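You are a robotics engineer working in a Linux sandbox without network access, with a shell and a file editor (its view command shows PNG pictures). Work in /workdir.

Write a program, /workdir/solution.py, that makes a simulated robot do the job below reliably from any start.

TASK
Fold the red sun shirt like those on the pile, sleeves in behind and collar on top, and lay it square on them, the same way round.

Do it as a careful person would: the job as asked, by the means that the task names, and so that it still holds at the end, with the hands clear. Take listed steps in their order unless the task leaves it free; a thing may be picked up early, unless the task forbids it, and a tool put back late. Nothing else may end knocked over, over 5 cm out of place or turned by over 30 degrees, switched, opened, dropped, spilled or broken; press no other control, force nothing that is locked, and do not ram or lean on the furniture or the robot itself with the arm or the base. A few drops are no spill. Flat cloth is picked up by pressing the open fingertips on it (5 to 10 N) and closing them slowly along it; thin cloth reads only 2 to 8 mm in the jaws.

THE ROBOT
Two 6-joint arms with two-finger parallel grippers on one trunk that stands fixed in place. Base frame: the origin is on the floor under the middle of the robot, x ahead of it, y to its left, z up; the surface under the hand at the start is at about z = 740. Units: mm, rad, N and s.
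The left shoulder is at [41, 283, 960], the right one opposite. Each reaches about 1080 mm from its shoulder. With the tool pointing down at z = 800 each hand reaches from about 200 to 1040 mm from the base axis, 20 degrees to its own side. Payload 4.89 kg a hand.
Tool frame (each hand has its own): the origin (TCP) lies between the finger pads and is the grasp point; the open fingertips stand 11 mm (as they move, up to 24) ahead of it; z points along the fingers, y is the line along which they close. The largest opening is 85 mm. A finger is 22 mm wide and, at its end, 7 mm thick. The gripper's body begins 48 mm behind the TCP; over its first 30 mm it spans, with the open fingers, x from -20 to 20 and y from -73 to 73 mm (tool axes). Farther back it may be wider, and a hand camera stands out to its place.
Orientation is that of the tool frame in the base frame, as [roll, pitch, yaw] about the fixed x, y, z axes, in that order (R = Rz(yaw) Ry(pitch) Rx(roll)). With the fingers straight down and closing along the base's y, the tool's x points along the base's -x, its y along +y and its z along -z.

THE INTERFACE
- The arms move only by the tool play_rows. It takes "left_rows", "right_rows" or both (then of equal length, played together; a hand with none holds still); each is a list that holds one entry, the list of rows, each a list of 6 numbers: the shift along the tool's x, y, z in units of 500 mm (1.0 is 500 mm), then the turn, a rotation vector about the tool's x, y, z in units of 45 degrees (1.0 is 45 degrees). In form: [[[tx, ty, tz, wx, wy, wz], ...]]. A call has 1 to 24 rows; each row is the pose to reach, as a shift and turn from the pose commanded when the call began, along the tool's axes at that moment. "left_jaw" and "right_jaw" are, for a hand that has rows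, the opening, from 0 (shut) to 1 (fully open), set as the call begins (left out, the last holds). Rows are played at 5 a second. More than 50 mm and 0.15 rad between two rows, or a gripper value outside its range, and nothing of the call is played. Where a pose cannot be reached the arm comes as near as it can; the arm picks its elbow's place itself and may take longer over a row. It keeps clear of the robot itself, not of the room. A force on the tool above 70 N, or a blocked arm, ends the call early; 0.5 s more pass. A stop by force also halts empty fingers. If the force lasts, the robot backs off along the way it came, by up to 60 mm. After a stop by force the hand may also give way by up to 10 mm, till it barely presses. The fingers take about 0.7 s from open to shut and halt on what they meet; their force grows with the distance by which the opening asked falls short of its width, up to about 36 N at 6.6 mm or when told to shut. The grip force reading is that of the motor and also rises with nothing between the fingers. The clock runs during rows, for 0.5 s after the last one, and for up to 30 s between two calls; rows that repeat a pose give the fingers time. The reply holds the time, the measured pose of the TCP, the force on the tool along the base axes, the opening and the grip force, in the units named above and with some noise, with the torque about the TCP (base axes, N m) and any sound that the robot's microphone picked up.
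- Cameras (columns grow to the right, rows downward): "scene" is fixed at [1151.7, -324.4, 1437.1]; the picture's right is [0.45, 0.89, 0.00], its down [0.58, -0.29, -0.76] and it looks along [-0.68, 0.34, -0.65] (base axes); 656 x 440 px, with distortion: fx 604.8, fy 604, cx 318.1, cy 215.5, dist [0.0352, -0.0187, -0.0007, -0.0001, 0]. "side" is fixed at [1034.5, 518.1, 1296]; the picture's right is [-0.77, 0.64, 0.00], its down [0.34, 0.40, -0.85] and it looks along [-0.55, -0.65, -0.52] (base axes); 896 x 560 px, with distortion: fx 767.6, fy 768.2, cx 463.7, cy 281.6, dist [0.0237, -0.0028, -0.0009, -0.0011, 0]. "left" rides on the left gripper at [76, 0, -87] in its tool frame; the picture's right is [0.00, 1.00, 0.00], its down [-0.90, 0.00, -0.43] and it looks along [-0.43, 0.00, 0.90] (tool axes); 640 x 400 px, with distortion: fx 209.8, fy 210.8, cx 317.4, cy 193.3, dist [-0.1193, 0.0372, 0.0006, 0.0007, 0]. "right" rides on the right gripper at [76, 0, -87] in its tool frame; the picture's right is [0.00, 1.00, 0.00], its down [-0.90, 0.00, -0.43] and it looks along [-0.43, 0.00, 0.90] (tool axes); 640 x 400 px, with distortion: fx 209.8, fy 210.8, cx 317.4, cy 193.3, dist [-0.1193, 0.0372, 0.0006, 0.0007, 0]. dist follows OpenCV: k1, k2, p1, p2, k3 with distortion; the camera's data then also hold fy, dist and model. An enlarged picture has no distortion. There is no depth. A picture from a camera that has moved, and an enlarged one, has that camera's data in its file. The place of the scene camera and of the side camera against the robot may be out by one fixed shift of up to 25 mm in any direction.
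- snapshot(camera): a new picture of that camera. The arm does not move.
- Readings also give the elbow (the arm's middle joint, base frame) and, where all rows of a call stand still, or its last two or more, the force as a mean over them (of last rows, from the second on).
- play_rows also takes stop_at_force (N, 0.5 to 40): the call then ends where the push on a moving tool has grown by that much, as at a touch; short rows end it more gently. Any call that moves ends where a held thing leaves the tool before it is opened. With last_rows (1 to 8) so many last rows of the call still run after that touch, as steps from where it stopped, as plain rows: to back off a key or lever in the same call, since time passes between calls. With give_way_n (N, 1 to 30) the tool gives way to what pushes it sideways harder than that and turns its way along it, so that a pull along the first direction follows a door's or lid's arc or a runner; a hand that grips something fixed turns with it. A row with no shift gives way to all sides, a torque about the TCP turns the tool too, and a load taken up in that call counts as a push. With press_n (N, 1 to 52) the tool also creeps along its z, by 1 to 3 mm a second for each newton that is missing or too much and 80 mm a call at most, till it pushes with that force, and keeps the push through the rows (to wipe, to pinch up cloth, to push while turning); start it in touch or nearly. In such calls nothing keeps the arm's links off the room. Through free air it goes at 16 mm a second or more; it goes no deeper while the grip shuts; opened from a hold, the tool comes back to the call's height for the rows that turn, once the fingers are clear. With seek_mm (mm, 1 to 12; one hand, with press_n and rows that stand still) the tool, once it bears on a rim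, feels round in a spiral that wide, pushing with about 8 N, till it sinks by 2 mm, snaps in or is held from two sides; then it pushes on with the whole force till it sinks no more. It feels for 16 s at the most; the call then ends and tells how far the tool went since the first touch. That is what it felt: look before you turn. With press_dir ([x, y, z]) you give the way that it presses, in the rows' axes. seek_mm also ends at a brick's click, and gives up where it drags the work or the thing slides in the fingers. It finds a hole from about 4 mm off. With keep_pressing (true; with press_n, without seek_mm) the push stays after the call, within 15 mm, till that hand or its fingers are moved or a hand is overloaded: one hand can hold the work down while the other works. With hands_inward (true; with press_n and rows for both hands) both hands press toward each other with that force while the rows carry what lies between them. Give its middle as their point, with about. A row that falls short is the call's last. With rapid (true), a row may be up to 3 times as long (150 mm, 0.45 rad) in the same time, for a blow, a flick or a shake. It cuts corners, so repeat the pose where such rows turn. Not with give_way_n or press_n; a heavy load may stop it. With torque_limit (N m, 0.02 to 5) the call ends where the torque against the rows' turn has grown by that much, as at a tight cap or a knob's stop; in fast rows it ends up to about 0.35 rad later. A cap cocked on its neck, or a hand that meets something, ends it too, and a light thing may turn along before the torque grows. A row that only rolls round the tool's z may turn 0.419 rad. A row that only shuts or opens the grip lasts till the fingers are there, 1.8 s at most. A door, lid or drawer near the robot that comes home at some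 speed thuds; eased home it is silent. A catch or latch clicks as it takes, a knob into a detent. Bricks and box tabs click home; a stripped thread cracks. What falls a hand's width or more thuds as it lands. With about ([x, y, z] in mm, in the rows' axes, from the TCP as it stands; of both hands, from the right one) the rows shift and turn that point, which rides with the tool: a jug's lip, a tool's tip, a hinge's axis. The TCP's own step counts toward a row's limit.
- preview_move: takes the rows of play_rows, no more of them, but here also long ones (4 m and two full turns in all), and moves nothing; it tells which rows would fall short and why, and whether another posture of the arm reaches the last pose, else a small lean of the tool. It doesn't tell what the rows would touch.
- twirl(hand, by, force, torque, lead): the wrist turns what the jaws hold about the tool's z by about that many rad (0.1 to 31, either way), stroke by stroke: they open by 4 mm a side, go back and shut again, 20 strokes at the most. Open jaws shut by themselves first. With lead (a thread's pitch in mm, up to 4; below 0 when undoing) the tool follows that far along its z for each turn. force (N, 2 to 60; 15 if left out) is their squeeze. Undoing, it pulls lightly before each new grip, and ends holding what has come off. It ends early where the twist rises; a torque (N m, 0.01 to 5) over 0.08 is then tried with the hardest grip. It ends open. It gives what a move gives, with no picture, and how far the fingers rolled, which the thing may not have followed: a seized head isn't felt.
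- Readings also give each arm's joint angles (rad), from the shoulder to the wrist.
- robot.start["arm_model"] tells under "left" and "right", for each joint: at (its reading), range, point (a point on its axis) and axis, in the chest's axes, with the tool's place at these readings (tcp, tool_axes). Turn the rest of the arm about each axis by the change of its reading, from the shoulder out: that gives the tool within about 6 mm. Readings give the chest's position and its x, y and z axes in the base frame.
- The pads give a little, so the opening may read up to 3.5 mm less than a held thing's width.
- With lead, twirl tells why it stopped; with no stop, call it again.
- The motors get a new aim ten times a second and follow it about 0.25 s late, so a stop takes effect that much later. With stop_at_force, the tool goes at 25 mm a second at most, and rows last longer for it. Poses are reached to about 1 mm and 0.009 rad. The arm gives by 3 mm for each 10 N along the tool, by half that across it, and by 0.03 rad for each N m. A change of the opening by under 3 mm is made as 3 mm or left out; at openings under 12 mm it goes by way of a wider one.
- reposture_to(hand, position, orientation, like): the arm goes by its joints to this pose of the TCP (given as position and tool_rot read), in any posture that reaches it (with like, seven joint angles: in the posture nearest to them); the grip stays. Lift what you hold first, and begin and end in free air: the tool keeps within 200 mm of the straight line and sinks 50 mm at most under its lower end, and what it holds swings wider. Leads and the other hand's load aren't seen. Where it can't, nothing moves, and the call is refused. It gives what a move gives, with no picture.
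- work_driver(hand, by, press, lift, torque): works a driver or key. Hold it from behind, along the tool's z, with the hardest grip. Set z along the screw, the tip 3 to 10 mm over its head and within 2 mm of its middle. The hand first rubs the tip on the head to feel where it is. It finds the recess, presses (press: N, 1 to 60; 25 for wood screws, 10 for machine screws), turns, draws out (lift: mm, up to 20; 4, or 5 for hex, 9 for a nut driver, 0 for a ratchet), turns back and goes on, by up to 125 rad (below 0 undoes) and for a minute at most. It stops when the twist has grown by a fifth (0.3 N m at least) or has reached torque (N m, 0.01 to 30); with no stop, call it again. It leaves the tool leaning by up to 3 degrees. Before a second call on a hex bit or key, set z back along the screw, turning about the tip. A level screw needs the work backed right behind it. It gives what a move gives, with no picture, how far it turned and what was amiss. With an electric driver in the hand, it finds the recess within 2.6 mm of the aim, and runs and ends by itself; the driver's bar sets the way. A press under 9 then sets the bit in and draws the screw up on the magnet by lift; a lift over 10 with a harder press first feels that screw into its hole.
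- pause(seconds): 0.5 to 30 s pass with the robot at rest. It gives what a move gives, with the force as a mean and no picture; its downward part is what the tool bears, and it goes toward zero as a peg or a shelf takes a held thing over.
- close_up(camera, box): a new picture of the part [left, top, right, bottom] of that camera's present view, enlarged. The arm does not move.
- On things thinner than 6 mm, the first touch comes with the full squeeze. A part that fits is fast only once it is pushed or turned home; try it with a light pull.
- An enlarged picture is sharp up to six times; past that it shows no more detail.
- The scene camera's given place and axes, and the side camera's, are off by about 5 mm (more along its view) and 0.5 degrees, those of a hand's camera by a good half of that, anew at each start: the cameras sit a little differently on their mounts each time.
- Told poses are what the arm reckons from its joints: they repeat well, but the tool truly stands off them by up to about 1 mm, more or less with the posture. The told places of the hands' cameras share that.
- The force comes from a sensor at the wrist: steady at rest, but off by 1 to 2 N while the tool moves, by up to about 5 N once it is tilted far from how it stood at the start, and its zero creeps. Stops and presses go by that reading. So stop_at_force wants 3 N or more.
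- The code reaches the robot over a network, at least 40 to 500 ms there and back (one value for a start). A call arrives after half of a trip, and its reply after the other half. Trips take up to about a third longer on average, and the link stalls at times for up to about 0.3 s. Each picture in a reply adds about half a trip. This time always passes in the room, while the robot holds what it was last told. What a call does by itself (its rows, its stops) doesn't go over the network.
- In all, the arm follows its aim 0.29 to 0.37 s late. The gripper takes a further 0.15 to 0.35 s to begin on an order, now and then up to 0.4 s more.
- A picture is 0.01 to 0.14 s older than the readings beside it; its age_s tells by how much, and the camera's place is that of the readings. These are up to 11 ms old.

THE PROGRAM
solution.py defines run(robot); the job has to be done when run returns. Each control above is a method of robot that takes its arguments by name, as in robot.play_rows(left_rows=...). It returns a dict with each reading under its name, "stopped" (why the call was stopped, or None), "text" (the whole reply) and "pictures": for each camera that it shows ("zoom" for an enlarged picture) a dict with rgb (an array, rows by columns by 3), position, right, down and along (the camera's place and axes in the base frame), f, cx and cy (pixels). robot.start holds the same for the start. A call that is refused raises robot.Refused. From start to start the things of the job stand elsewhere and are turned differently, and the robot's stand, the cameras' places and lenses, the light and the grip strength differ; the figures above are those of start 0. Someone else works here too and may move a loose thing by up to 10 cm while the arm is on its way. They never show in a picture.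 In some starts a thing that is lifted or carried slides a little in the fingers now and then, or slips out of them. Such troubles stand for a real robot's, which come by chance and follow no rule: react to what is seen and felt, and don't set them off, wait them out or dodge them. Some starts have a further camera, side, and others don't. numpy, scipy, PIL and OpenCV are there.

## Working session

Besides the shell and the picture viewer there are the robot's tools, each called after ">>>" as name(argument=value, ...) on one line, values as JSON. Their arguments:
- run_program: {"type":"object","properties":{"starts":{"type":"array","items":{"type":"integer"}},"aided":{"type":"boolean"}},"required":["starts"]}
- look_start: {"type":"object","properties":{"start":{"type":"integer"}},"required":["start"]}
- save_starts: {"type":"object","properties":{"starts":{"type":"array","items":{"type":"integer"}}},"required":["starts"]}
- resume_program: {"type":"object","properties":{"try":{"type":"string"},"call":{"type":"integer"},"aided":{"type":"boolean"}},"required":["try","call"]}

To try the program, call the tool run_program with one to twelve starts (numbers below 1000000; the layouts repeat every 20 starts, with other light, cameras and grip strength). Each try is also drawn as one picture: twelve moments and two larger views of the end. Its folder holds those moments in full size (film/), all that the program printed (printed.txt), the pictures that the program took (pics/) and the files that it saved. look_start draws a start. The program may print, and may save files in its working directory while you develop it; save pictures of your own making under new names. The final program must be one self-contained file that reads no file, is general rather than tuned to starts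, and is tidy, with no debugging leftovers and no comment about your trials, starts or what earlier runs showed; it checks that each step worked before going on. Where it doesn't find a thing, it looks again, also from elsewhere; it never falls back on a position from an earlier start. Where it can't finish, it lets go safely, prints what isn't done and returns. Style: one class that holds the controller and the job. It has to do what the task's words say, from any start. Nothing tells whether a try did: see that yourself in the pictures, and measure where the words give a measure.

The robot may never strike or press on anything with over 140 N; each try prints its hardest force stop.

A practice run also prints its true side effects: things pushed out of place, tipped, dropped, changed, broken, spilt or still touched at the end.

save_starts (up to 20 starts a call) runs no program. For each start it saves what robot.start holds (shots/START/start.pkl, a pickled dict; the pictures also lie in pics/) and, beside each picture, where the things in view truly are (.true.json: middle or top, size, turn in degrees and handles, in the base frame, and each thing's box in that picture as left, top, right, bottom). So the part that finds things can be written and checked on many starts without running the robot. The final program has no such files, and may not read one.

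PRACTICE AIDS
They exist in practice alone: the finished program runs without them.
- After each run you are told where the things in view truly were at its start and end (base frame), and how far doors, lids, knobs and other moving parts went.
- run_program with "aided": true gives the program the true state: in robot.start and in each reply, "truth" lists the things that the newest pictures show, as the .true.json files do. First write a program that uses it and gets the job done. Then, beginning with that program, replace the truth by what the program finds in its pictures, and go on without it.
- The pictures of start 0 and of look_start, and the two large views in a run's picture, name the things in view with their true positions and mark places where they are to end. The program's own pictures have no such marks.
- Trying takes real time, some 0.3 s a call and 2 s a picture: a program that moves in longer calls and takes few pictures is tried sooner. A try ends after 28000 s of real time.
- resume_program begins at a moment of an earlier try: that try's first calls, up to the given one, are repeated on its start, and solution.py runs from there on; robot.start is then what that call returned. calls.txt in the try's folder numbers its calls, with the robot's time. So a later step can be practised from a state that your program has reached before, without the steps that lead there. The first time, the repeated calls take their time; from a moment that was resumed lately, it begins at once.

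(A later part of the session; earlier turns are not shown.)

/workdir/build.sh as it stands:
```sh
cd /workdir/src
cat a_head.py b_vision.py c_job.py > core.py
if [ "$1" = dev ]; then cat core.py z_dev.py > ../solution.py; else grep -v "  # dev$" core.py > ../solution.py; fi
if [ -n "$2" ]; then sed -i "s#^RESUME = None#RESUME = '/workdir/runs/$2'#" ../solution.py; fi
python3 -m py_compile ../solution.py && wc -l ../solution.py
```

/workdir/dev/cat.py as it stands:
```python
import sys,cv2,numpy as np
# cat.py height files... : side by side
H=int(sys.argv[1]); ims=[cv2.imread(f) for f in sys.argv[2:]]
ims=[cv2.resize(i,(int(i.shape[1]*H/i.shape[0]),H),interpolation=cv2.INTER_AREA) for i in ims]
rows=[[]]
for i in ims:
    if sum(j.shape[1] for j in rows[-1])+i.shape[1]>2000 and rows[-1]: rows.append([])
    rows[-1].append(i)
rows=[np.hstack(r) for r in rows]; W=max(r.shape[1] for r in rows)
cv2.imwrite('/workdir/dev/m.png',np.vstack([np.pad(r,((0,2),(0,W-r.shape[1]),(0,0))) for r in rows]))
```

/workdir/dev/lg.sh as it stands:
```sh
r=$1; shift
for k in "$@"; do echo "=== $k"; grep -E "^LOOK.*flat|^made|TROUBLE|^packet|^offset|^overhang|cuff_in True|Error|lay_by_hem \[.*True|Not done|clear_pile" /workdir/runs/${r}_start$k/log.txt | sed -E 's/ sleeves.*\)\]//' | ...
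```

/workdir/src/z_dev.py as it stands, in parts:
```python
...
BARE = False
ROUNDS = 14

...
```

```bash
cd /workdir/dev; sed -i 's/-191)/-197)/' dry.py; nproc; python3 dry.py -v -v 10 | grep -E "fold_grips|by_fold|stack"; for k in 0 1 2 3; do python3 dry.py $(seq $k 4 19) > /tmp/dry$k.txt & done; wait; cat /tmp/dry?.txt | sed -E 's/ lean \[[^]]*\]//g' | cut -c1-220
```

```text
2
   grips fold_grips [('l', [796.0, 163.0], 0, 24), ('r', [675.0, 163.0], 0, 21)] 16 minx 781
   by_fold (142, 297, 60) [('l', 62, [59.0, -39.0]), ('r', 93, [60.0, 11.0])] 63
   by_fold (203, 280, 65) [('l', 62, [59.0, -39.0]), ('r', 94, [65.0, 11.0])] 43000
   by_fold (193, 237, 65) [('l', 62, [59.0, -39.0]), ('r', 94, [65.0, 11.0])] 36558
   by_fold (117, 156, 60) [('l', 69, [53.0, -30.0]), ('r', 93, [60.0, 11.0])] 16
   by_fold (50, 78, 55) [('l', 70, [49.0, -29.0]), ('r', 93, [55.0, 11.0])] 16
   by_fold (20, 56, 55) [('l', 70, [49.0, -29.0]), ('r', 93, [55.0, 11.0])] 16
   by_fold (142, 297, 60) [('l', 63, [55.0, -37.0]), ('r', 93, [60.0, 11.0])] 3
   by_fold (203, 280, 65) [('l', 62, [59.0, -39.0]), ('r', 94, [65.0, 11.0])] 37539
   by_fold (193, 237, 65) [('l', 57, [56.0, -44.0]), ('r', 94, [65.0, 11.0])] 31173
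   by_fold (117, 156, 60) [('l', 69, [53.0, -30.0]), ('r', 93, [60.0, 11.0])] 16
   by_fold (50, 78, 55) [('l', 70, [49.0, -29.0]), ('r', 93, [55.0, 11.0])] 16
   by_fold (20, 56, 55) [('l', 70, [49.0, -29.0]), ('r', 93, [55.0, 11.0])] 16
   by_fold (142, 297, 60) [('l', 69, [53.0, -30.0]), ('r', 93, [60.0, 11.0])] 16
   by_fold (203, 280, 65) [('l', 57, [56.0, -44.0]), ('r', 94, [65.0, 11.0])] 32141
   by_fold (193, 237, 65) [('l', 57, [56.0, -44.0]), ('r', 94, [65.0, 11.0])] 26019
   by_fold (117, 156, 60) [('l', 69, [53.0, -30.0]), ('r', 93, [60.0, 11.0])] 16
   by_fold (50, 78, 55) [('l', 70, [49.0, -29.0]), ('r', 93, [55.0, 11.0])] 16
   by_fold (20, 56, 55) [('l', 70, [49.0, -29.0]), ('r', 93, [55.0, 11.0])] 16
   by_fold (142, 297, 60) [('l', 69, [53.0, -30.0]), ('r', 93, [60.0, 11.0])] 16
   by_fold (203, 280, 65) [('l', 57, [56.0, -44.0]), ('r', 94, [65.0, 11.0])] 26968
   by_fold (193, 237, 65) [('l', 57, [56.0, -44.0]), ('r', 94, [65.0, 11.0])] 21040
   by_fold (117, 156, 60) [('l', 69, [53.0, -30.0]), ('r', 93, [60.0, 11.0])] 16
   by_fold (50, 78, 55) [('l', 70, [49.0, -29.0]), ('r', 93, [55.0, 11.0])] 16
   by_fold (20, 56, 55) [('l', 70, [49.0, -29.0]), ('r', 93, [55.0, 11.0])] 16
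   by_fold (142, 297, 60) [('l', 69, [53.0, -30.0]), ('r', 93, [60.0, 11.0])] 16
   by_fold (203, 280, 65) [('l', 57, [56.0, -44.0]), ('r', 94, [65.0, 11.0])] 21968
   by_fold (193, 237, 65) [('l', 62, [59.0, -39.0]), ('r', 94, [65.0, 11.0])] 213
   by_fold (117, 156, 60) [('l', 69, [53.0, -30.0]), ('r', 93, [60.0, 11.0])] 16
   by_fold (50, 78, 55) [('l', 70, [49.0, -29.0]), ('r', 93, [55.0, 11.0])] 16
   by_fold (20, 56, 55) [('l', 70, [49.0, -29.0]), ('r', 93, [55.0, 11.0])] 16
   by_fold (142, 297, 60) [('l', 69, [53.0, -30.0]), ('r', 93, [60.0, 11.0])] 16
   by_fold (203, 280, 65) [('l', 62, [59.0, -39.0]), ('r', 94, [65.0, 11.0])] 266
   by_fold (193, 237, 65) [('l', 62, [59.0, -39.0]), ('r', 94, [65.0, 11.0])] 33
   by_fold (117, 156, 60) [('l', 69, [53.0, -30.0]), ('r', 93, [60.0, 11.0])] 16
   by_fold (50, 78, 55) [('l', 70, [49.0, -29.0]), ('r', 93, [55.0, 11.0])] 16
   by_fold (20, 56, 55) [('l', 70, [49.0, -29.0]), ('r', 93, [55.0, 11.0])] 16 minx 732 lean [11. 10.]packet 210 189 [736. 146.] 90.0 0.97
   grips fold_grips [('l', [796.0, 164.0], 0, 24), ('r', [675.0, 164.0], 0, 21)] 16
   by_fold (-30, 90, 0) [('l', -2, [-20.0, 1.0]), ('r', 2, [15.0, 0.0])] 16
   by_fold (-55, 190, 0) [('l', -3, [-20.0, -4.0]), ('r', 2, [15.0, 0.0])] 12
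   by_fold (-30, 290, 0) [('l', -2, [-18.0, -25.0]), ('r', 2, [15.0, 0.0])] 40
   by_fold (0, 300, 30) [('l', 34, [3.0, -35.0]), ('r', 47, [31.0, -11.0])] 16
   by_fold (142, 297, 60) [('l', 69, [53.0, -30.0]), ('r', 93, [60.0, 11.0])] 16
   by_fold (203, 280, 65) [('l', 62, [59.0, -39.0]), ('r', 94, [65.0, 11.0])] 266
   by_fold (193, 237, 65) [('l', 62, [59.0, -39.0]), ('r', 94, [65.0, 11.0])] 33
   by_fold (117, 156, 60) [('l', 69, [53.0, -30.0]), ('r', 93, [60.0, 11.0])] 16
   by_fold (50, 78, 55) [('l', 70, [49.0, -29.0]), ('r', 93, [55.0, 11.0])] 16
   by_fold (20, 56, 55) [('l', 70, [49.0, -29.0]), ('r', 93, [55.0, 11.0])] 16
   by_fold (-50, 80, 45) [('l', 72, [40.0, -27.0]), ('r', 91, [45.0, 11.0])] 16
   by_fold (-50, 172, 30) [('l', 75, [25.0, -24.0]), ('r', 89, [31.0, 12.0])] 16 minx 732offset [0. 0.] 0.0
0 left -228 TrueTruepacket 210 189 [736. 145.] 90.0 0.97
 minx 693packet 210 189 [736. 146.] 90.0 0.97
 minx 693offset [0. 0.] 0.0
overhang [1. 1.] [1. 5. 1. 5.]
 minx 693 minx 693 rows 739 cpu 11
4 left -231 TrueTruepacket 210 189 [736. 145.] 90.0 0.97
 minx 677packet 210 189 [736. 146.] 90.0 0.97
 minx 677offset [0. 0.] 0.0
overhang [1. 1.] [1. 5. 1. 5.]
 minx 677 minx 677 rows 740 cpu 10
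8 left -119   alt lay_sideways 941 1True  alt lay_sideways 941 1Truepacket 210 189 [736. 157.] 90.0 0.97
 minx 665packet 210 189 [736. 158.] 90.0 0.97
 minx 665offset [0. 0.] 0.0
overhang [1. 1.] [1. 6. 1. 5.]
 minx 665 minx 665 rows 747 cpu 20
12 left -127 True  alt lay_sideways 941 1Truepacket 210 189 [736. 150.] 90.0 0.97
 minx 712 minx 685packet 210 189 [736. 150.] 90.0 0.97
 minx 685offset [0. 0.] 0.0
overhang [0. 1.] [1. 6. 1. 6.]
 minx 712overhang [1. 1.] [1. 6. 1. 6.]
 minx 712 minx 712 rows 796 cpu 14
16 left -178 TrueTruepacket 210 189 [736. 145.] 90.0 0.97
 minx 788 minx 693packet 210 189 [736. 146.] 90.0 0.97
 minx 693offset [0. 0.] 0.0
overhang [1. 1.] [1. 6. 0. 6.]
 minx 788overhang [1. 1.] [1. 5. 1. 5.]
 minx 788 minx 788 rows 811 cpu 6
1 left -207 TrueTruepacket 210 189 [736. 145.] 90.0 0.97
 minx 713packet 210 189 [736. 146.] 90.0 0.97
 minx 713offset [0. 0.] 0.0
overhang [1. 1.] [1. 6. 1. 5.]
 minx 713 minx 713 rows 737 cpu 11
5 left -172 TrueTruepacket 210 189 [736. 145.] 90.0 0.97
 minx 725 minx 696packet 210 189 [736. 146.] 90.0 0.97
 minx 696offset [0. 0.] 0.0
overhang [1. 1.] [0. 6. 1. 6.]
 minx 725overhang [1. 1.] [1. 5. 1. 5.]
 minx 725 minx 725 rows 801 cpu 10
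9 left -131 TrueTruepacket 210 189 [736. 145.] 90.0 0.97
 minx 706packet 210 189 [736. 146.] 90.0 0.97
 minx 706offset [0. 0.] 0.0
overhang [1. 1.] [1. 6. 1. 6.]
 minx 706 minx 706 rows 731 cpu 10
13 left -111   alt lay_sideways 941 1True  alt lay_sideways 941 2Truepacket 210 189 [736. 166.] 90.0 0.97
 minx 771packet 210 189 [736. 166.] 90.0 0.97
 minx 771offset [0. 0.] 0.0
overhang [0. 1.] [1. 6. 0. 5.]
 minx 771 minx 771 rows 741 cpu 19
17 left -140 TrueTruepacket 210 189 [736. 145.] 90.0 0.97
 minx 771 minx 714packet 210 189 [736. 146.] 90.0 0.97
 minx 714offset [0. 0.] 0.0
overhang [0. 1.] [1. 6. 1. 6.]
 minx 771overhang [0. 1.] [0. 6. 0. 6.]
 minx 771 minx 771 rows 804 cpu 7
2 left -169 TrueTruepacket 210 189 [736. 145.] 90.0 0.97
 minx 734 minx 657packet 210 189 [736. 146.] 90.0 0.97
 minx 657offset [0. 0.] 0.0
overhang [1. 1.] [1. 5. 1. 5.]
 minx 734overhang [1. 1.] [-0.  6. -0.  6.]
 minx 734 minx 734 rows 809 cpu 12
6 left -191 TrueTruepacket 210 189 [736. 145.] 90.0 0.97
 minx 733packet 210 189 [736. 146.] 90.0 0.97
 minx 733offset [0. 0.] 0.0
overhang [1. 1.] [0. 5. 0. 5.]
 minx 733 minx 733 rows 735 cpu 10
10 left -163 TrueTruepacket 210 189 [736. 145.] 90.0 0.97
 minx 781 minx 732packet 210 189 [736. 146.] 90.0 0.97
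 minx 732offset [0. 0.] 0.0
overhang [1. 1.] [1. 5. 1. 6.]
 minx 781overhang [1. 1.] [0. 5. 0. 5.]
 minx 781 minx 781 rows 809 cpu 9
14 left -130 TrueTruepacket 210 189 [736. 147.] 90.0 0.97
 minx 672packet 210 189 [736. 147.] 90.0 0.97
 minx 672offset [0. 0.] 0.0
overhang [1. 1.] [0. 6. 0. 6.]
 minx 672 minx 672 rows 730 cpu 9
18 left -210 TrueTruepacket 210 189 [736. 145.] 90.0 0.97
 minx 700 minx 653packet 210 189 [736. 146.] 90.0 0.97
 minx 653offset [0. 0.] 0.0
overhang [1. 0.] [1. 6. 1. 5.]
 minx 700overhang [1. 1.] [-0.  6. -0.  6.]
 minx 700 minx 700 rows 814 cpu 10
3 left -155 TrueTruepacket 210 189 [736. 145.] 90.0 0.97
 minx 747packet 210 189 [736. 146.] 90.0 0.97
 minx 747offset [0. 0.] 0.0
overhang [1. 1.] [0. 6. 0. 6.]
 minx 747 minx 747 rows 726 cpu 11
7 left -219 TrueTruepacket 210 189 [736. 145.] 90.0 0.97
 minx 690 minx 661packet 210 189 [736. 146.] 90.0 0.97
 minx 661offset [0. 0.] 0.0
overhang [1. 1.] [1. 6. 1. 6.]
 minx 690overhang [0. 1.] [0. 6. 0. 6.]
 minx 690 minx 690 rows 808 cpu 10
11 left -175 TrueTruepacket 210 189 [736. 145.] 90.0 0.97
 minx 701packet 210 189 [736. 146.] 90.0 0.97
 minx 701offset [0. 0.] 0.0
overhang [1. 1.] [1. 5. 1. 6.]
 minx 701 minx 701 rows 742 cpu 9
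15 left -167 TrueTruepacket 210 189 [736. 145.] 90.0 0.97
 minx 753packet 210 189 [736. 146.] 90.0 0.97
 minx 753offset [0. 0.] 0.0
overhang [1. 1.] [1. 6. 1. 6.]
 minx 753 minx 753 rows 730 cpu 9
19 left -107   alt lay_sideways 941 1True  alt lay_sideways 941 2Truepacket 210 189 [736. 171.] 90.0 0.97
 minx 745 minx 695packet 210 189 [736. 171.] 90.0 0.97
 minx 695offset [0. 0.] 0.0
overhang [1. 1.] [1. 6. 1. 6.]
 minx 745overhang [1. 0.] [1. 6. 1. 6.]
 minx 745 minx 745 rows 806 cpu 19
```

```bash
cd /workdir; sed -i 's/^ROUNDS = 14/ROUNDS = 28/' src/z_dev.py; sed -i "s/^        job.shot('end'.*$//" src/z_dev.py; bash build.sh dev
```

```text
1456 ../solution.py
```

>>> run_program(starts=[200,201,202,203,204,208,209,211,215,216,217,218])

```text
start 200: the program ran to its end; ended at 414 s after 171 calls; force stops 0; side effects: none; picture: runs/041_start200/film.png
truly, at the start (base frame, mm): red sun shirt middle [822.0, 9.0, 766.0], its own corners (two of the hem, then the upper outer ends) [[840.0, 1.0, 741.0], [806.0, 60.0, 741.0], [784.0, 96.0, 745.0], [888.0, -64.0, 741.0]], the middle of its top edge [822.0, 124.0, 741.0], 24% lying open; folded sun shirt middle [832.0, -353.0, 771.0], turned -72.0 degrees; folded sun shirt middle [845.0, -353.0, 750.0], turned -74.0 degrees
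truly, at the end (base frame, mm): red sun shirt middle [803.0, -360.0, 796.0], its own corners (two of the hem, then the upper outer ends) [[893.0, -298.0, 790.0], [914.0, -356.0, 787.0], [839.0, -362.0, 798.0], [843.0, -347.0, 799.0]], the middle of its top edge [904.0, -342.0, 794.0], 25% lying open; folded sun shirt middle [826.0, -356.0, 771.0], turned -72.0 degrees; folded sun shirt middle [839.0, -356.0, 750.0], turned -75.0 degrees

start 201: the program ran to its end; ended at 475 s after 185 calls; force stops 0; side effects: none; picture: runs/041_start201/film.png
truly, at the start (base frame, mm): red sun shirt middle [822.0, 9.0, 766.0], its own corners (two of the hem, then the upper outer ends) [[840.0, 1.0, 741.0], [806.0, 60.0, 741.0], [784.0, 96.0, 745.0], [888.0, -64.0, 741.0]], the middle of its top edge [822.0, 124.0, 741.0], 24% lying open; folded sun shirt middle [831.0, -305.0, 771.0], turned -92.0 degrees; folded sun shirt middle [842.0, -315.0, 750.0], turned -94.0 degrees
truly, at the end (base frame, mm): red sun shirt middle [813.0, -307.0, 797.0], its own corners (two of the hem, then the upper outer ends) [[921.0, -274.0, 788.0], [910.0, -338.0, 793.0], [839.0, -342.0, 799.0], [841.0, -360.0, 792.0]], the middle of its top edge [917.0, -316.0, 796.0], 25% lying open; folded sun shirt middle [823.0, -305.0, 771.0], turned -92.0 degrees; folded sun shirt middle [834.0, -315.0, 750.0], turned -94.0 degrees

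start 202: the program ran to its end; ended at 696 s after 327 calls; force stops 0; side effects: none; picture: runs/041_start202/film.png
truly, at the start (base frame, mm): red sun shirt middle [822.0, 9.0, 766.0], its own corners (two of the hem, then the upper outer ends) [[840.0, 1.0, 741.0], [806.0, 60.0, 741.0], [784.0, 96.0, 745.0], [888.0, -64.0, 741.0]], the middle of its top edge [822.0, 124.0, 741.0], 24% lying open; folded sun shirt middle [881.0, -309.0, 771.0], turned -121.0 degrees; folded sun shirt middle [884.0, -316.0, 750.0], turned -124.0 degrees
truly, at the end (base frame, mm): red sun shirt middle [864.0, -290.0, 797.0], its own corners (two of the hem, then the upper outer ends) [[968.0, -307.0, 793.0], [937.0, -362.0, 786.0], [832.0, -345.0, 802.0], [870.0, -313.0, 794.0]], the middle of its top edge [958.0, -337.0, 786.0], 25% lying open; folded sun shirt middle [885.0, -299.0, 771.0], turned -119.0 degrees; folded sun shirt middle [870.0, -297.0, 750.0], turned -123.0 degrees

start 203: the program ran to its end; ended at 458 s after 181 calls; force stops 0; side effects: none; picture: runs/041_start203/film.png
truly, at the start (base frame, mm): red sun shirt middle [822.0, 9.0, 766.0], its own corners (two of the hem, then the upper outer ends) [[840.0, 1.0, 741.0], [806.0, 60.0, 741.0], [784.0, 96.0, 745.0], [888.0, -64.0, 741.0]], the middle of its top edge [822.0, 124.0, 741.0], 24% lying open; folded sun shirt middle [871.0, -261.0, 771.0], turned -84.0 degrees
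truly, at the end (base frame, mm): red sun shirt middle [850.0, -266.0, 796.0], its own corners (two of the hem, then the upper outer ends) [[950.0, -227.0, 788.0], [952.0, -286.0, 783.0], [863.0, -298.0, 801.0], [888.0, -301.0, 792.0]], the middle of its top edge [959.0, -271.0, 794.0], 25% lying open; folded sun shirt middle [861.0, -265.0, 771.0], turned -86.0 degrees; folded sun shirt middle [875.0, -269.0, 750.0], turned -89.0 degrees

start 204: the program ran to its end; ended at 317 s after 140 calls; force stops 0; side effects: none; picture: runs/041_start204/film.png
truly, at the start (base frame, mm): red sun shirt middle [822.0, 9.0, 766.0], its own corners (two of the hem, then the upper outer ends) [[840.0, 1.0, 741.0], [806.0, 60.0, 741.0], [784.0, 96.0, 745.0], [888.0, -64.0, 741.0]], the middle of its top edge [822.0, 124.0, 741.0], 24% lying open; folded sun shirt middle [816.0, -356.0, 771.0], turned -72.0 degrees; folded sun shirt middle [829.0, -356.0, 750.0], turned -74.0 degrees
truly, at the end (base frame, mm): red sun shirt middle [791.0, -364.0, 799.0], its own corners (two of the hem, then the upper outer ends) [[870.0, -274.0, 796.0], [887.0, -347.0, 795.0], [846.0, -433.0, 788.0], [826.0, -379.0, 794.0]], the middle of its top edge [884.0, -331.0, 798.0], 25% lying open; folded sun shirt middle [808.0, -357.0, 771.0], turned -71.0 degrees; folded sun shirt middle [821.0, -358.0, 750.0], turned -74.0 degrees

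start 208: the program ran to its end; ended at 283 s after 129 calls; force stops 0; side effects: none; picture: runs/041_start208/film.png
truly, at the start (base frame, mm): red sun shirt middle [822.0, 9.0, 766.0], its own corners (two of the hem, then the upper outer ends) [[840.0, 1.0, 741.0], [806.0, 60.0, 741.0], [784.0, 96.0, 745.0], [888.0, -64.0, 741.0]], the middle of its top edge [822.0, 124.0, 741.0], 24% lying open; folded sun shirt middle [810.0, -255.0, 771.0], turned -63.0 degrees
truly, at the end (base frame, mm): red sun shirt middle [793.0, -260.0, 797.0], its own corners (two of the hem, then the upper outer ends) [[869.0, -182.0, 790.0], [886.0, -232.0, 798.0], [806.0, -208.0, 799.0], [815.0, -246.0, 799.0]], the middle of its top edge [887.0, -215.0, 794.0], 25% lying open; folded sun shirt middle [804.0, -258.0, 771.0], turned -63.0 degrees; folded sun shirt middle [816.0, -264.0, 750.0], turned -65.0 degrees

start 209: the program ran to its end; ended at 394 s after 171 calls; force stops 0; side effects: none; picture: runs/041_start209/film.png
truly, at the start (base frame, mm): red sun shirt middle [822.0, 9.0, 766.0], its own corners (two of the hem, then the upper outer ends) [[840.0, 1.0, 741.0], [806.0, 60.0, 741.0], [784.0, 96.0, 745.0], [888.0, -64.0, 741.0]], the middle of its top edge [822.0, 124.0, 741.0], 24% lying open; folded sun shirt middle [842.0, -252.0, 771.0], turned -75.0 degrees
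truly, at the end (base frame, mm): red sun shirt middle [818.0, -256.0, 798.0], its own corners (two of the hem, then the upper outer ends) [[913.0, -203.0, 796.0], [920.0, -259.0, 791.0], [845.0, -237.0, 806.0], [834.0, -197.0, 798.0]], the middle of its top edge [917.0, -237.0, 805.0], 24% lying open; folded sun shirt middle [839.0, -255.0, 771.0], turned -76.0 degrees; folded sun shirt middle [853.0, -252.0, 750.0], turned -78.0 degrees

start 211: the program ran to its end; ended at 733 s after 291 calls; force stops 0; side effects: none; picture: runs/041_start211/film.png
truly, at the start (base frame, mm): red sun shirt middle [822.0, 9.0, 766.0], its own corners (two of the hem, then the upper outer ends) [[840.0, 1.0, 741.0], [806.0, 60.0, 741.0], [784.0, 96.0, 745.0], [888.0, -64.0, 741.0]], the middle of its top edge [822.0, 124.0, 741.0], 24% lying open; folded sun shirt middle [846.0, -310.0, 771.0], turned -64.0 degrees
truly, at the end (base frame, mm): red sun shirt middle [821.0, -325.0, 797.0], its own corners (two of the hem, then the upper outer ends) [[905.0, -248.0, 787.0], [910.0, -301.0, 808.0], [833.0, -351.0, 797.0], [850.0, -352.0, 800.0]], the middle of its top edge [916.0, -282.0, 807.0], 24% lying open; folded sun shirt middle [845.0, -315.0, 771.0], turned -66.0 degrees; folded sun shirt middle [858.0, -318.0, 750.0], turned -69.0 degrees

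start 215: the program ran to its end; ended at 282 s after 125 calls; force stops 0; side effects: none; picture: runs/041_start215/film.png
truly, at the start (base frame, mm): red sun shirt middle [822.0, 9.0, 766.0], its own corners (two of the hem, then the upper outer ends) [[840.0, 1.0, 741.0], [806.0, 60.0, 741.0], [784.0, 96.0, 745.0], [888.0, -64.0, 741.0]], the middle of its top edge [822.0, 124.0, 741.0], 24% lying open; folded sun shirt middle [874.0, -269.0, 771.0], turned -86.0 degrees; folded sun shirt middle [887.0, -274.0, 750.0], turned -89.0 degrees
truly, at the end (base frame, mm): red sun shirt middle [848.0, -270.0, 795.0], its own corners (two of the hem, then the upper outer ends) [[953.0, -232.0, 790.0], [951.0, -287.0, 786.0], [879.0, -325.0, 799.0], [863.0, -230.0, 798.0]], the middle of its top edge [951.0, -264.0, 796.0], 25% lying open; folded sun shirt middle [866.0, -272.0, 771.0], turned -88.0 degrees; folded sun shirt middle [878.0, -278.0, 750.0], turned -90.0 degrees

start 216: the program ran to its end; ended at 336 s after 161 calls; force stops 0; side effects: none; picture: runs/041_start216/film.png
truly, at the start (base frame, mm): red sun shirt middle [822.0, 9.0, 766.0], its own corners (two of the hem, then the upper outer ends) [[840.0, 1.0, 741.0], [806.0, 60.0, 741.0], [784.0, 96.0, 745.0], [888.0, -64.0, 741.0]], the middle of its top edge [822.0, 124.0, 741.0], 24% lying open; folded sun shirt middle [926.0, -302.0, 771.0], turned -107.0 degrees; folded sun shirt middle [933.0, -312.0, 750.0], turned -110.0 degrees
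truly, at the end (base frame, mm): red sun shirt middle [915.0, -296.0, 796.0], its own corners (two of the hem, then the upper outer ends) [[1023.0, -278.0, 784.0], [1001.0, -326.0, 786.0], [937.0, -365.0, 795.0], [936.0, -332.0, 790.0]], the middle of its top edge [1013.0, -324.0, 793.0], 24% lying open; folded sun shirt middle [927.0, -294.0, 771.0], turned -103.0 degrees; folded sun shirt middle [923.0, -302.0, 750.0], turned -105.0 degrees

start 217: the program ran to its end; ended at 348 s after 150 calls; force stops 0; side effects: none; picture: runs/041_start217/film.png
truly, at the start (base frame, mm): red sun shirt middle [822.0, 9.0, 766.0], its own corners (two of the hem, then the upper outer ends) [[840.0, 1.0, 741.0], [806.0, 60.0, 741.0], [784.0, 96.0, 745.0], [888.0, -64.0, 741.0]], the middle of its top edge [822.0, 124.0, 741.0], 24% lying open
truly, at the end (base frame, mm): red sun shirt middle [912.0, -255.0, 796.0], its own corners (two of the hem, then the upper outer ends) [[1020.0, -242.0, 787.0], [1008.0, -305.0, 789.0], [955.0, -265.0, 803.0], [963.0, -202.0, 794.0]], the middle of its top edge [1011.0, -281.0, 801.0], 26% lying open; folded sun shirt middle [925.0, -262.0, 771.0], turned -105.0 degrees; folded sun shirt middle [921.0, -270.0, 750.0], turned -108.0 degrees

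start 218: the program ran to its end; ended at 356 s after 161 calls; force stops 0; side effects: none; picture: runs/041_start218/film.png
truly, at the start (base frame, mm): red sun shirt middle [822.0, 9.0, 766.0], its own corners (two of the hem, then the upper outer ends) [[840.0, 1.0, 741.0], [806.0, 60.0, 741.0], [784.0, 96.0, 745.0], [888.0, -64.0, 741.0]], the middle of its top edge [822.0, 124.0, 741.0], 24% lying open; folded sun shirt middle [839.0, -335.0, 771.0], turned -108.0 degrees; folded sun shirt middle [846.0, -344.0, 750.0], turned -111.0 degrees
truly, at the end (base frame, mm): red sun shirt middle [819.0, -325.0, 796.0], its own corners (two of the hem, then the upper outer ends) [[929.0, -329.0, 789.0], [908.0, -382.0, 792.0], [864.0, -335.0, 815.0], [832.0, -361.0, 790.0]], the middle of its top edge [921.0, -351.0, 797.0], 25% lying open; folded sun shirt middle [840.0, -330.0, 771.0], turned -105.0 degrees; folded sun shirt middle [840.0, -339.0, 750.0], turned -108.0 degrees
```

```bash
cd /workdir; cp -r src src_041; bash dev/lg.sh 041 200 201 202 203 204 208 209 211 215 216 217 218 | grep -v "^made" | cut -c1-110
```

```text
=== 200
LOOK 1 call 13 t 14.4 None / flat -3.76 [792, 137] 65 
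LOOK 2 call 24 t 39.5 strip / flat -5.00 [833, 425] 115 
LOOK 3 call 39 t 81.0 pair sun/letters flat -1.87 [733, 310] 68 hem 0.09 13
LOOK 4 call 54 t 115.1 pair / flat -0.63 [749, 334] 101 hem 0.99 -4
LOOK 5 call 70 t 155.6 hem / flat 0.62 [865, 332] 87 hem 1.00 -94
LOOK 6 call 85 t 192.2 pair / flat -0.50 [728, 236] 110 hem 1.00 -2
LOOK 7 call 101 t 240.7 hem / flat 0.87 [865, 343] 86 hem 1.00 -92
packet 234 191 [739. 141.] 90.7 0.92
packet 234 192 [739. 141.] 90.6 0.92
offset [-16.  -3.] -2.8
overhang [-1. 11.] [ 16. -18.  16. -20.]
=== 201
LOOK 1 call 13 t 18.2 None / flat -3.81 [795, 137] 65 
LOOK 2 call 24 t 45.4 strip sun/letters flat -5.00 [859, 457] 100 
TROUBLE the fingers caught no cloth
LOOK 3 call 43 t 91.2 None sun/letters flat -5.00 [856, 498] 98 
LOOK 4 call 54 t 122.7 strip sun/letters flat -5.00 [777, 478] 83 
LOOK 5 call 69 t 161.4 pair sun/ flat -0.97 [724, 340] 105 hem 0.97 -3
LOOK 6 call 85 t 211.6 hem / flat 0.58 [879, 328] 83 hem 0.99 -96
LOOK 7 call 100 t 252.4 pair / flat 0.00 [753, 333] 94 hem 0.99 0
LOOK 8 call 116 t 301.1 hem / flat 0.86 [869, 338] 86 hem 0.99 -95
packet 230 180 [747. 134.] 89.5 0.91
packet 230 179 [747. 134.] 89.3 0.92
offset [-10.  -4.] -3.9
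overhang [-5.  9.] [ 9. -6. 14. -9.]
=== 202
LOOK 1 call 13 t 12.6 None / flat -3.71 [797, 140] 65 
LOOK 2 call 24 t 39.7 strip sun/letters flat -5.00 [759, 481] 80 
LOOK 3 call 39 t 74.4 pair sun/ flat -1.20 [724, 373] 105 hem 0.93 -3
LOOK 4 call 55 t 117.8 hem / flat 0.85 [904, 335] 83 hem 0.96 -97
packet 234 179 [745. 129.] 89.4 0.92
packet 233 179 [745. 130.] 89.3 0.92
offset [-29.  -4.] -5.0
TROUBLE it does not lie square on the pile
  > clear_pile []
LOOK 9 call 153 t 318.6 strip sun/letters flat -2.85 [784, 232] 109 
LOOK 10 call 164 t 341.6 strip sun/letters flat -5.00 [769, 488] 79 
LOOK 11 call 179 t 379.6 pair sun/ flat -3.58 [690, 402] 90 hem 0.22 7
LOOK 12 call 190 t 407.6 strip / flat -3.18 [769, 457] 110 
LOOK 13 call 205 t 441.1 pair sun/letters flat -2.82 [745, 385] 68 hem 0.07 23
LOOK 14 call 220 t 475.9 pair / flat -1.32 [693, 379] 108 hem 1.00 4
LOOK 15 call 236 t 519.0 hem / flat 0.86 [879, 345] 85 hem 0.99 -96
packet 238 173 [741. 140.] 88.9 0.91
packet 238 172 [740. 142.] 88.8 0.91
offset [-15.   3.] -4.8
overhang [-6. 10.] [ 15. -16.  20. -17.]
overhang [-7. 15.] [ 19. -17.  20. -20.]
=== 203
LOOK 1 call 13 t 15.0 None / flat -3.76 [801, 140] 65 
LOOK 2 call 24 t 40.6 strip / flat -5.00 [886, 476] 86 
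LOOK 3 call 39 t 80.8 pair / flat -5.00 [644, 397] 88 hem 0.03 22
LOOK 4 call 50 t 111.5 strip sun/ flat -5.00 [781, 472] 83 
LOOK 5 call 65 t 148.4 pair / flat -0.63 [674, 358] 112 hem 1.00 0
LOOK 6 call 81 t 192.4 hem / flat 0.00 [876, 344] 86 hem 0.99 -94
LOOK 7 call 96 t 239.1 pair / flat -0.26 [753, 357] 107 hem 0.99 5
LOOK 8 call 112 t 286.0 hem / flat 0.84 [870, 349] 87 hem 1.00 -94
packet 230 179 [753. 139.] 89.7 0.92
packet 230 179 [753. 139.] 89.5 0.92
offset [-13.  -6.] -4.6
overhang [-10.  12.] [ 10. -10.  15.  -8.]
=== 204
LOOK 1 call 13 t 14.1 None / flat -3.71 [798, 140] 65 
LOOK 2 call 24 t 38.3 strip / flat -5.00 [845, 429] 107 
LOOK 3 call 39 t 77.9 pair sun/letters flat -1.34 [733, 295] 103 hem 0.06 -67
LOOK 4 call 54 t 111.1 pair / flat -0.82 [745, 347] 102 hem 1.00 1
LOOK 5 call 70 t 154.8 hem / flat 0.75 [869, 338] 86 hem 0.99 -94
packet 238 191 [738. 139.] 87.4 0.87
packet 238 191 [738. 139.] 87.4 0.87
offset [-16.   1.] -2.3
overhang [-0.  7.] [ 15. -18.  15. -22.]
=== 208
LOOK 1 call 13 t 14.6 None / flat -3.70 [800, 133] 65 
LOOK 2 call 28 t 47.0 strip sun/letters flat -5.00 [766, 506] 77 
LOOK 3 call 43 t 81.5 pair sun/ flat -1.33 [730, 417] 106 hem 0.97 -5
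LOOK 4 call 59 t 128.1 hem / flat 0.74 [898, 354] 84 hem 1.00 -96
packet 224 171 [754. 148.] 99.3 0.94
packet 223 171 [754. 148.] 99.6 0.94
offset [-6. -2.] -1.9
overhang [-4.  9.] [  9.  -5.  11. -11.]
=== 209
LOOK 1 call 13 t 13.9 None / flat -3.73 [798, 135] 65 
LOOK 2 call 24 t 37.8 strip sun/letters flat -5.00 [764, 469] 80 
LOOK 3 call 39 t 76.9 pair sun/letters flat -2.04 [751, 356] 67 hem 0.18 -26
LOOK 4 call 54 t 110.8 pair / flat -0.78 [727, 393] 104 hem 0.99 0
LOOK 5 call 70 t 153.0 hem / flat 0.70 [884, 335] 85 hem 1.00 -98
LOOK 6 call 85 t 189.6 pair / flat -0.93 [744, 415] 101 hem 0.97 -6
LOOK 7 call 101 t 235.4 hem / flat 0.85 [874, 343] 86 hem 1.00 -94
packet 231 175 [743. 135.] 89.4 0.93
packet 232 175 [743. 135.] 89.4 0.93
offset [-18.  -6.] -0.5
overhang [-7.  9.] [ 11. -15.  11. -18.]
=== 211
LOOK 1 call 13 t 14.2 None / flat -3.83 [793, 141] 65 
LOOK 2 call 24 t 43.7 strip sun/letters flat -4.70 [783, 455] 74 
LOOK 3 call 39 t 86.2 pair sun/ flat -0.88 [715, 357] 106 hem 0.96 -3
LOOK 4 call 55 t 134.2 hem / flat 0.78 [875, 333] 85 hem 0.99 -95
TROUBLE a side did not fold in straight
LOOK 7 call 88 t 212.0 None / flat -3.49 [711, 334] 79 
LOOK 8 call 103 t 249.5 strip / flat -3.94 [898, 464] 94 
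LOOK 9 call 118 t 285.6 pair / flat -3.61 [717, 352] 65 hem 0.10 3
LOOK 10 call 129 t 314.4 strip / flat -5.00 [879, 473] 96 
LOOK 11 call 144 t 350.2 pair / flat -1.98 [686, 366] 111 hem 0.03 -55
LOOK 12 call 159 t 393.8 pair / flat -0.52 [735, 302] 106 hem 0.96 2
LOOK 13 call 175 t 436.4 hem sun/letters flat -0.10 [871, 335] 86 hem 1.00 -95
  > lay_by_hem [-95.1, True, True]
LOOK 14 call 190 t 477.1 hem / flat 0.63 [892, 305] 81 hem 0.99 -98
LOOK 15 call 205 t 518.0 pair / flat -0.32 [739, 271] 109 hem 0.99 -1
LOOK 16 call 221 t 563.7 hem / flat 0.90 [862, 339] 87 hem 1.00 -94
packet 235 174 [743. 141.] 90.2 0.91
packet 235 171 [743. 141.] 90.1 0.92
offset [-21.   1.] -4.4
overhang [-10.  14.] [ 16. -12.  19. -21.]
=== 215
LOOK 1 call 13 t 13.1 None / flat -3.76 [795, 137] 65 
LOOK 2 call 24 t 37.5 strip sun/letters flat -5.00 [862, 490] 97 
LOOK 3 call 39 t 76.3 pair sun/ flat -0.98 [728, 397] 105 hem 0.99 -1
LOOK 4 call 55 t 123.9 hem / flat 0.81 [876, 340] 85 hem 0.99 -96
packet 228 182 [742. 143.] 90.9 0.92
packet 228 182 [742. 144.] 90.9 0.92
offset [-15.  -5.] -2.9
overhang [-7. 12.] [ 14. -20.  19. -19.]
=== 216
LOOK 1 call 13 t 13.9 None / flat -3.76 [800, 138] 65 
LOOK 2 call 24 t 40.9 strip / flat -4.69 [792, 485] 75 
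LOOK 3 call 39 t 72.8 pair sun/letters flat -0.55 [742, 345] 99 hem 0.04 -58
LOOK 4 call 54 t 106.7 pair sun/ flat -0.98 [741, 379] 101 hem 0.99 3
LOOK 5 call 70 t 146.0 hem / flat 0.83 [883, 343] 86 hem 0.94 -97
packet 230 178 [752. 136.] 91.5 0.91
packet 230 177 [752. 136.] 91.4 0.91
offset [-11.  -3.] -2.8
overhang [-2.  4.] [ 10. -14.  13. -17.]
overhang [-0. -1.] [ 15. -12.  13. -20.]
=== 217
LOOK 1 call 13 t 17.1 None / flat -3.75 [798, 134] 65 
LOOK 2 call 28 t 53.0 strip sun/letters flat -5.00 [776, 499] 79 
LOOK 3 call 43 t 95.2 pair sun/ flat -1.04 [736, 377] 104 hem 0.96 -4
LOOK 4 call 59 t 140.4 hem / flat 0.84 [884, 335] 85 hem 0.99 -95
packet 232 188 [738. 127.] 89.6 0.92
packet 232 188 [738. 127.] 89.6 0.92
offset [-16.  -5.] -1.7
overhang [-2. 12.] [ 13. -19.  17. -22.]
overhang [-1. 12.] [ 16. -14.  16. -23.]
=== 218
LOOK 1 call 13 t 14.1 None / flat -3.73 [802, 137] 65 
LOOK 2 call 24 t 39.3 strip / flat -3.14 [770, 449] 110 
LOOK 3 call 39 t 75.3 pair sun/letters flat -2.05 [755, 334] 69 hem 0.05 -62
LOOK 4 call 54 t 109.5 pair / flat -0.70 [755, 272] 104 hem 0.98 -1
LOOK 5 call 70 t 158.9 hem / flat 0.87 [891, 345] 86 hem 0.99 -94
packet 228 192 [746. 136.] 89.9 0.91
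packet 228 192 [746. 136.] 89.8 0.91
offset [-20.   5.] -3.5
overhang [0. 7.] [ 21. -20.  21. -20.]
overhang [-0.  6.] [ 20. -20.  21. -23.]
```

```bash
cd /workdir; python3 dev/cat.py 380 $(for k in 200 201 202 203 204 208 209 211 215 216 217 218; do ls runs/041_start$k/s*over.png | tail -1; done)
```

```text
(no output)
```

View /workdir/dev/m.png

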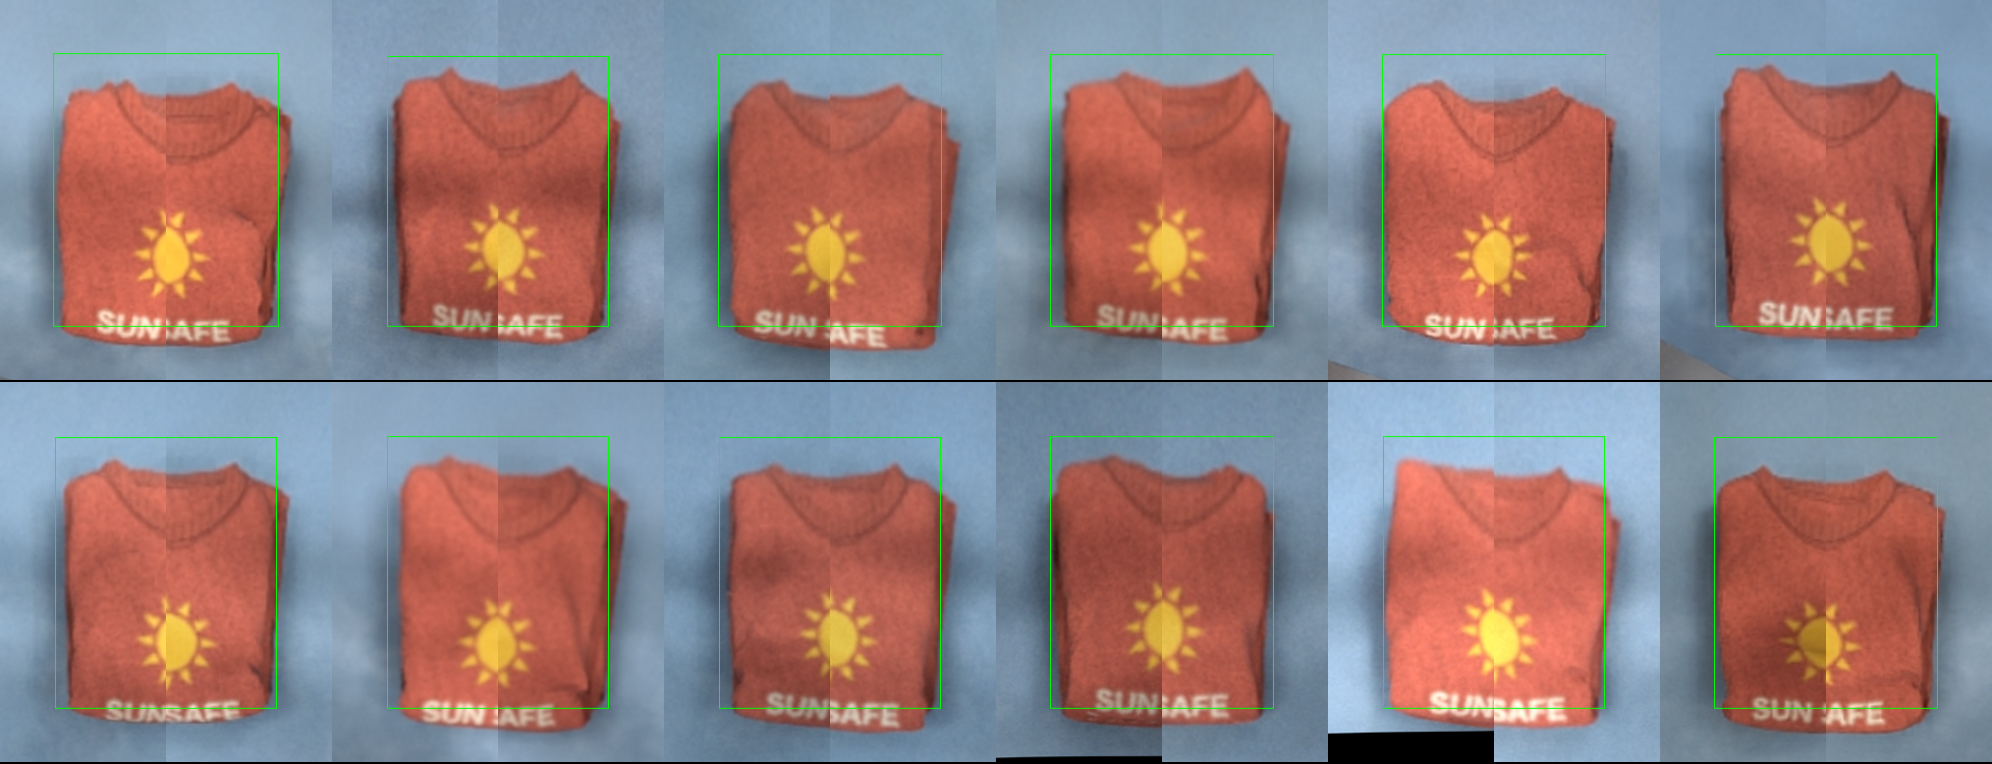

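```bash
cd /workdir; grep -n -A22 "^packet" runs/041_start208/log.txt | tail -26 | cut -c1-150; grep -c . runs/041_start208/calls.txt; sed -n 100,116p runs/041_start208/calls.txt; ls runs/041_start208/*.pkl;  grep -A14 "^packet" runs/041_start215/log.txt | tail -16 | cut -c1-150; ls runs/041_start215/*.pkl; ls runs/041_start215/pics | tail -12; grep STACK runs/041_start215/log.txt
```

```text
122-    play 103 4  t 229.7 R [790, -205, 270] yaw28 lean0 e0 w84.9  real 1
123-STACK ([777, -274], np.float64(27.7), 33.0) call 104
124-    play 105 18  t 234.4 L [660, 499, 360] yaw-0 lean0 e1 w36.0 R [746, 193, 269] yaw-81 lean20 e1 w84.9  real 3
125:packet 223 171 [754. 148.] 99.6 0.94
126-    play 107 15  t 238.6 L [809, 174, 95] yaw10 lean21 e3 w49.9 R [691, 156, 94] yaw10 lean24 e1 w49.9  real 2
127-    play 108 2  t 239.7 L [811, 176, 40] yaw10 lean21 e1 w49.9 R [691, 155, 38] yaw10 lean24 e2 w49.9  real 1
128-    play 109 3 {'stop_at_force': 4} t 241.9 L [811, 176, 8] yaw10 lean21 e12 w49.9  real 10
129-    play 110 2 {'press_n': 6} t 243.8 L [812, 176, 10] yaw10 lean21 e2 w8.1  real 15
130-    play 111 3 {'stop_at_force': 4} t 246.0 R [692, 155, 8] yaw10 lean24 e12 w49.9  real 19
131-    play 112 2 {'press_n': 6} t 248.7 R [692, 156, 7] yaw10 lean24 e1 w7.8  real 27
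132-    play 113 24  t 254.9 L [808, -24, 299] yaw59 lean35 e3 w6.5 R [772, -129, 298] yaw79 lean37 e3 w6.8  real 55
133-    play 114 10  t 257.8 L [809, -189, 295] yaw102 lean61 e1 w5.9 R [866, -295, 297] yaw132 lean61 e1 w6.8  real 30
134-    play 117 20  t 262.7 L [703, -243, 54] yaw103 lean56 e3 w5.9 R [758, -352, 56] yaw131 lean57 e1 w6.8  real 48
135-    play 118 2  t 264.4 L [702, -244, 54] yaw103 lean56 e1 w36.3 R [758, -353, 56] yaw131 lean57 e1 w36.0  real 18
136-    play 119 8  t 266.7 L [638, -278, 171] yaw107 lean33 e2 w36.0 R [696, -385, 172] yaw125 lean35 e1 w36.0  real 14
137-    play 120 18  t 271.0 L [662, 499, 365] yaw-0 lean0 e5 w36.0  real 3
138-    play 121 18  t 275.3 R [843, -302, 270] yaw28 lean1 e0 w85.2  real 3
139-    play 123 4  t 276.9 R [791, -205, 270] yaw28 lean0 e0 w85.2  real 2
140-STACK ([773, -279], np.float64(25.7), 68.5) call 124
141-offset [-6. -2.] -1.9
142-    play 125 2  t 278.3 L [661, 500, 359] yaw-0 lean0 e1 w36.0 R [750, -174, 270] yaw28 lean0 e1 w85.2  real 1
143-    play 127 6  t 280.4 L [661, 500, 359] yaw-0 lean0 e1 w36.0 R [844, -354, 270] yaw28 lean0 e0 w85.2  real 1
144-overhang [-4.  9.] [  9.  -5.  11. -11.]
145-  > push_pile_back []
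146-  < push_pile_back False
147-  > push_pile_back []
129
100 222.7 s snapshot
101 228.1 s play_rows
102 228.1 s snapshot
103 229.7 s play_rows
104 229.7 s snapshot
105 234.4 s play_rows
106 234.5 s snapshot
107 238.6 s play_rows
108 239.7 s play_rows
109 241.9 s play_rows
110 243.8 s play_rows
111 246.0 s play_rows
112 248.7 s play_rows
113 254.9 s play_rows
114 257.8 s play_rows
115 257.9 s snapshot
116 258.0 s close_up
runs/041_start208/st01.pkl
runs/041_start208/st02.pkl
runs/041_start208/st03.pkl
runs/041_start208/st04.pkl
runs/041_start208/st05.pkl
runs/041_start208/st06.pkl
    play 101 15  t 229.4 L [660, 499, 360] yaw-0 lean0 e1 w36.0 R [741, 189, 269] yaw-89 lean15 e1 w85.1  real 2
packet 228 182 [742. 144.] 90.9 0.92
    play 103 16  t 233.9 L [802, 160, 99] yaw1 lean21 e5 w50.0 R [682, 161, 95] yaw1 lean24 e1 w50.4  real 3
    play 104 2  t 235.0 L [803, 162, 40] yaw1 lean21 e1 w50.0 R [682, 161, 38] yaw1 lean24 e1 w50.4  real 1
    play 105 3 {'stop_at_force': 4} t 237.3 L [802, 161, 8] yaw1 lean21 e12 w50.4  real 10
    play 106 2 {'press_n': 6} t 240.0 L [803, 162, 9] yaw1 lean21 e1 w9.5  real 24
    play 107 3 {'stop_at_force': 4} t 242.3 R [681, 161, 9] yaw1 lean24 e13 w50.4  real 21
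    play 108 2 {'press_n': 6} t 245.4 R [682, 161, 7] yaw1 lean24 e2 w7.6  real 37
    play 109 24  t 251.5 L [856, -36, 302] yaw42 lean35 e3 w8.5 R [784, -130, 298] yaw61 lean37 e2 w6.8  real 60
    play 110 8  t 254.8 L [901, -204, 297] yaw79 lean61 e1 w8.5 R [909, -324, 297] yaw108 lean61 e0 w6.8  real 30
    play 113 20  t 260.8 L [780, -215, 57] yaw80 lean56 e2 w8.5 R [788, -334, 56] yaw107 lean57 e0 w6.8  real 58
    play 114 2  t 262.5 L [779, -216, 57] yaw80 lean56 e1 w36.4 R [788, -334, 57] yaw107 lean57 e1 w36.0  real 15
    play 115 8  t 265.1 L [708, -219, 172] yaw84 lean33 e1 w36.4 R [719, -340, 172] yaw102 lean35 e1 w36.0  real 12
    play 116 18  t 269.7 L [657, 501, 356] yaw-0 lean0 e5 w36.4  real 3
    play 117 18  t 274.1 R [885, -321, 270] yaw5 lean1 e1 w85.1  real 3
    play 119 4  t 275.8 R [876, -212, 270] yaw5 lean5 e1 w85.1  real 1
runs/041_start215/st01.pkl
runs/041_start215/st02.pkl
runs/041_start215/st03.pkl
runs/041_start215/st04.pkl
runs/041_start215/st05.pkl
runs/041_start215/st06.pkl
140_side.json
140_side.png
141_zoom.json
141_zoom.png
148_right.json
148_right.png
150_right.json
150_right.png
152_right.json
152_right.png
155_right.json
155_right.png
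STACK ([835, -270], np.float64(4.6), 35.0) call 7
STACK ([835, -270], np.float64(4.6), 36.5) call 100
STACK ([820, -277], np.float64(1.7), 74.0) call 120
```

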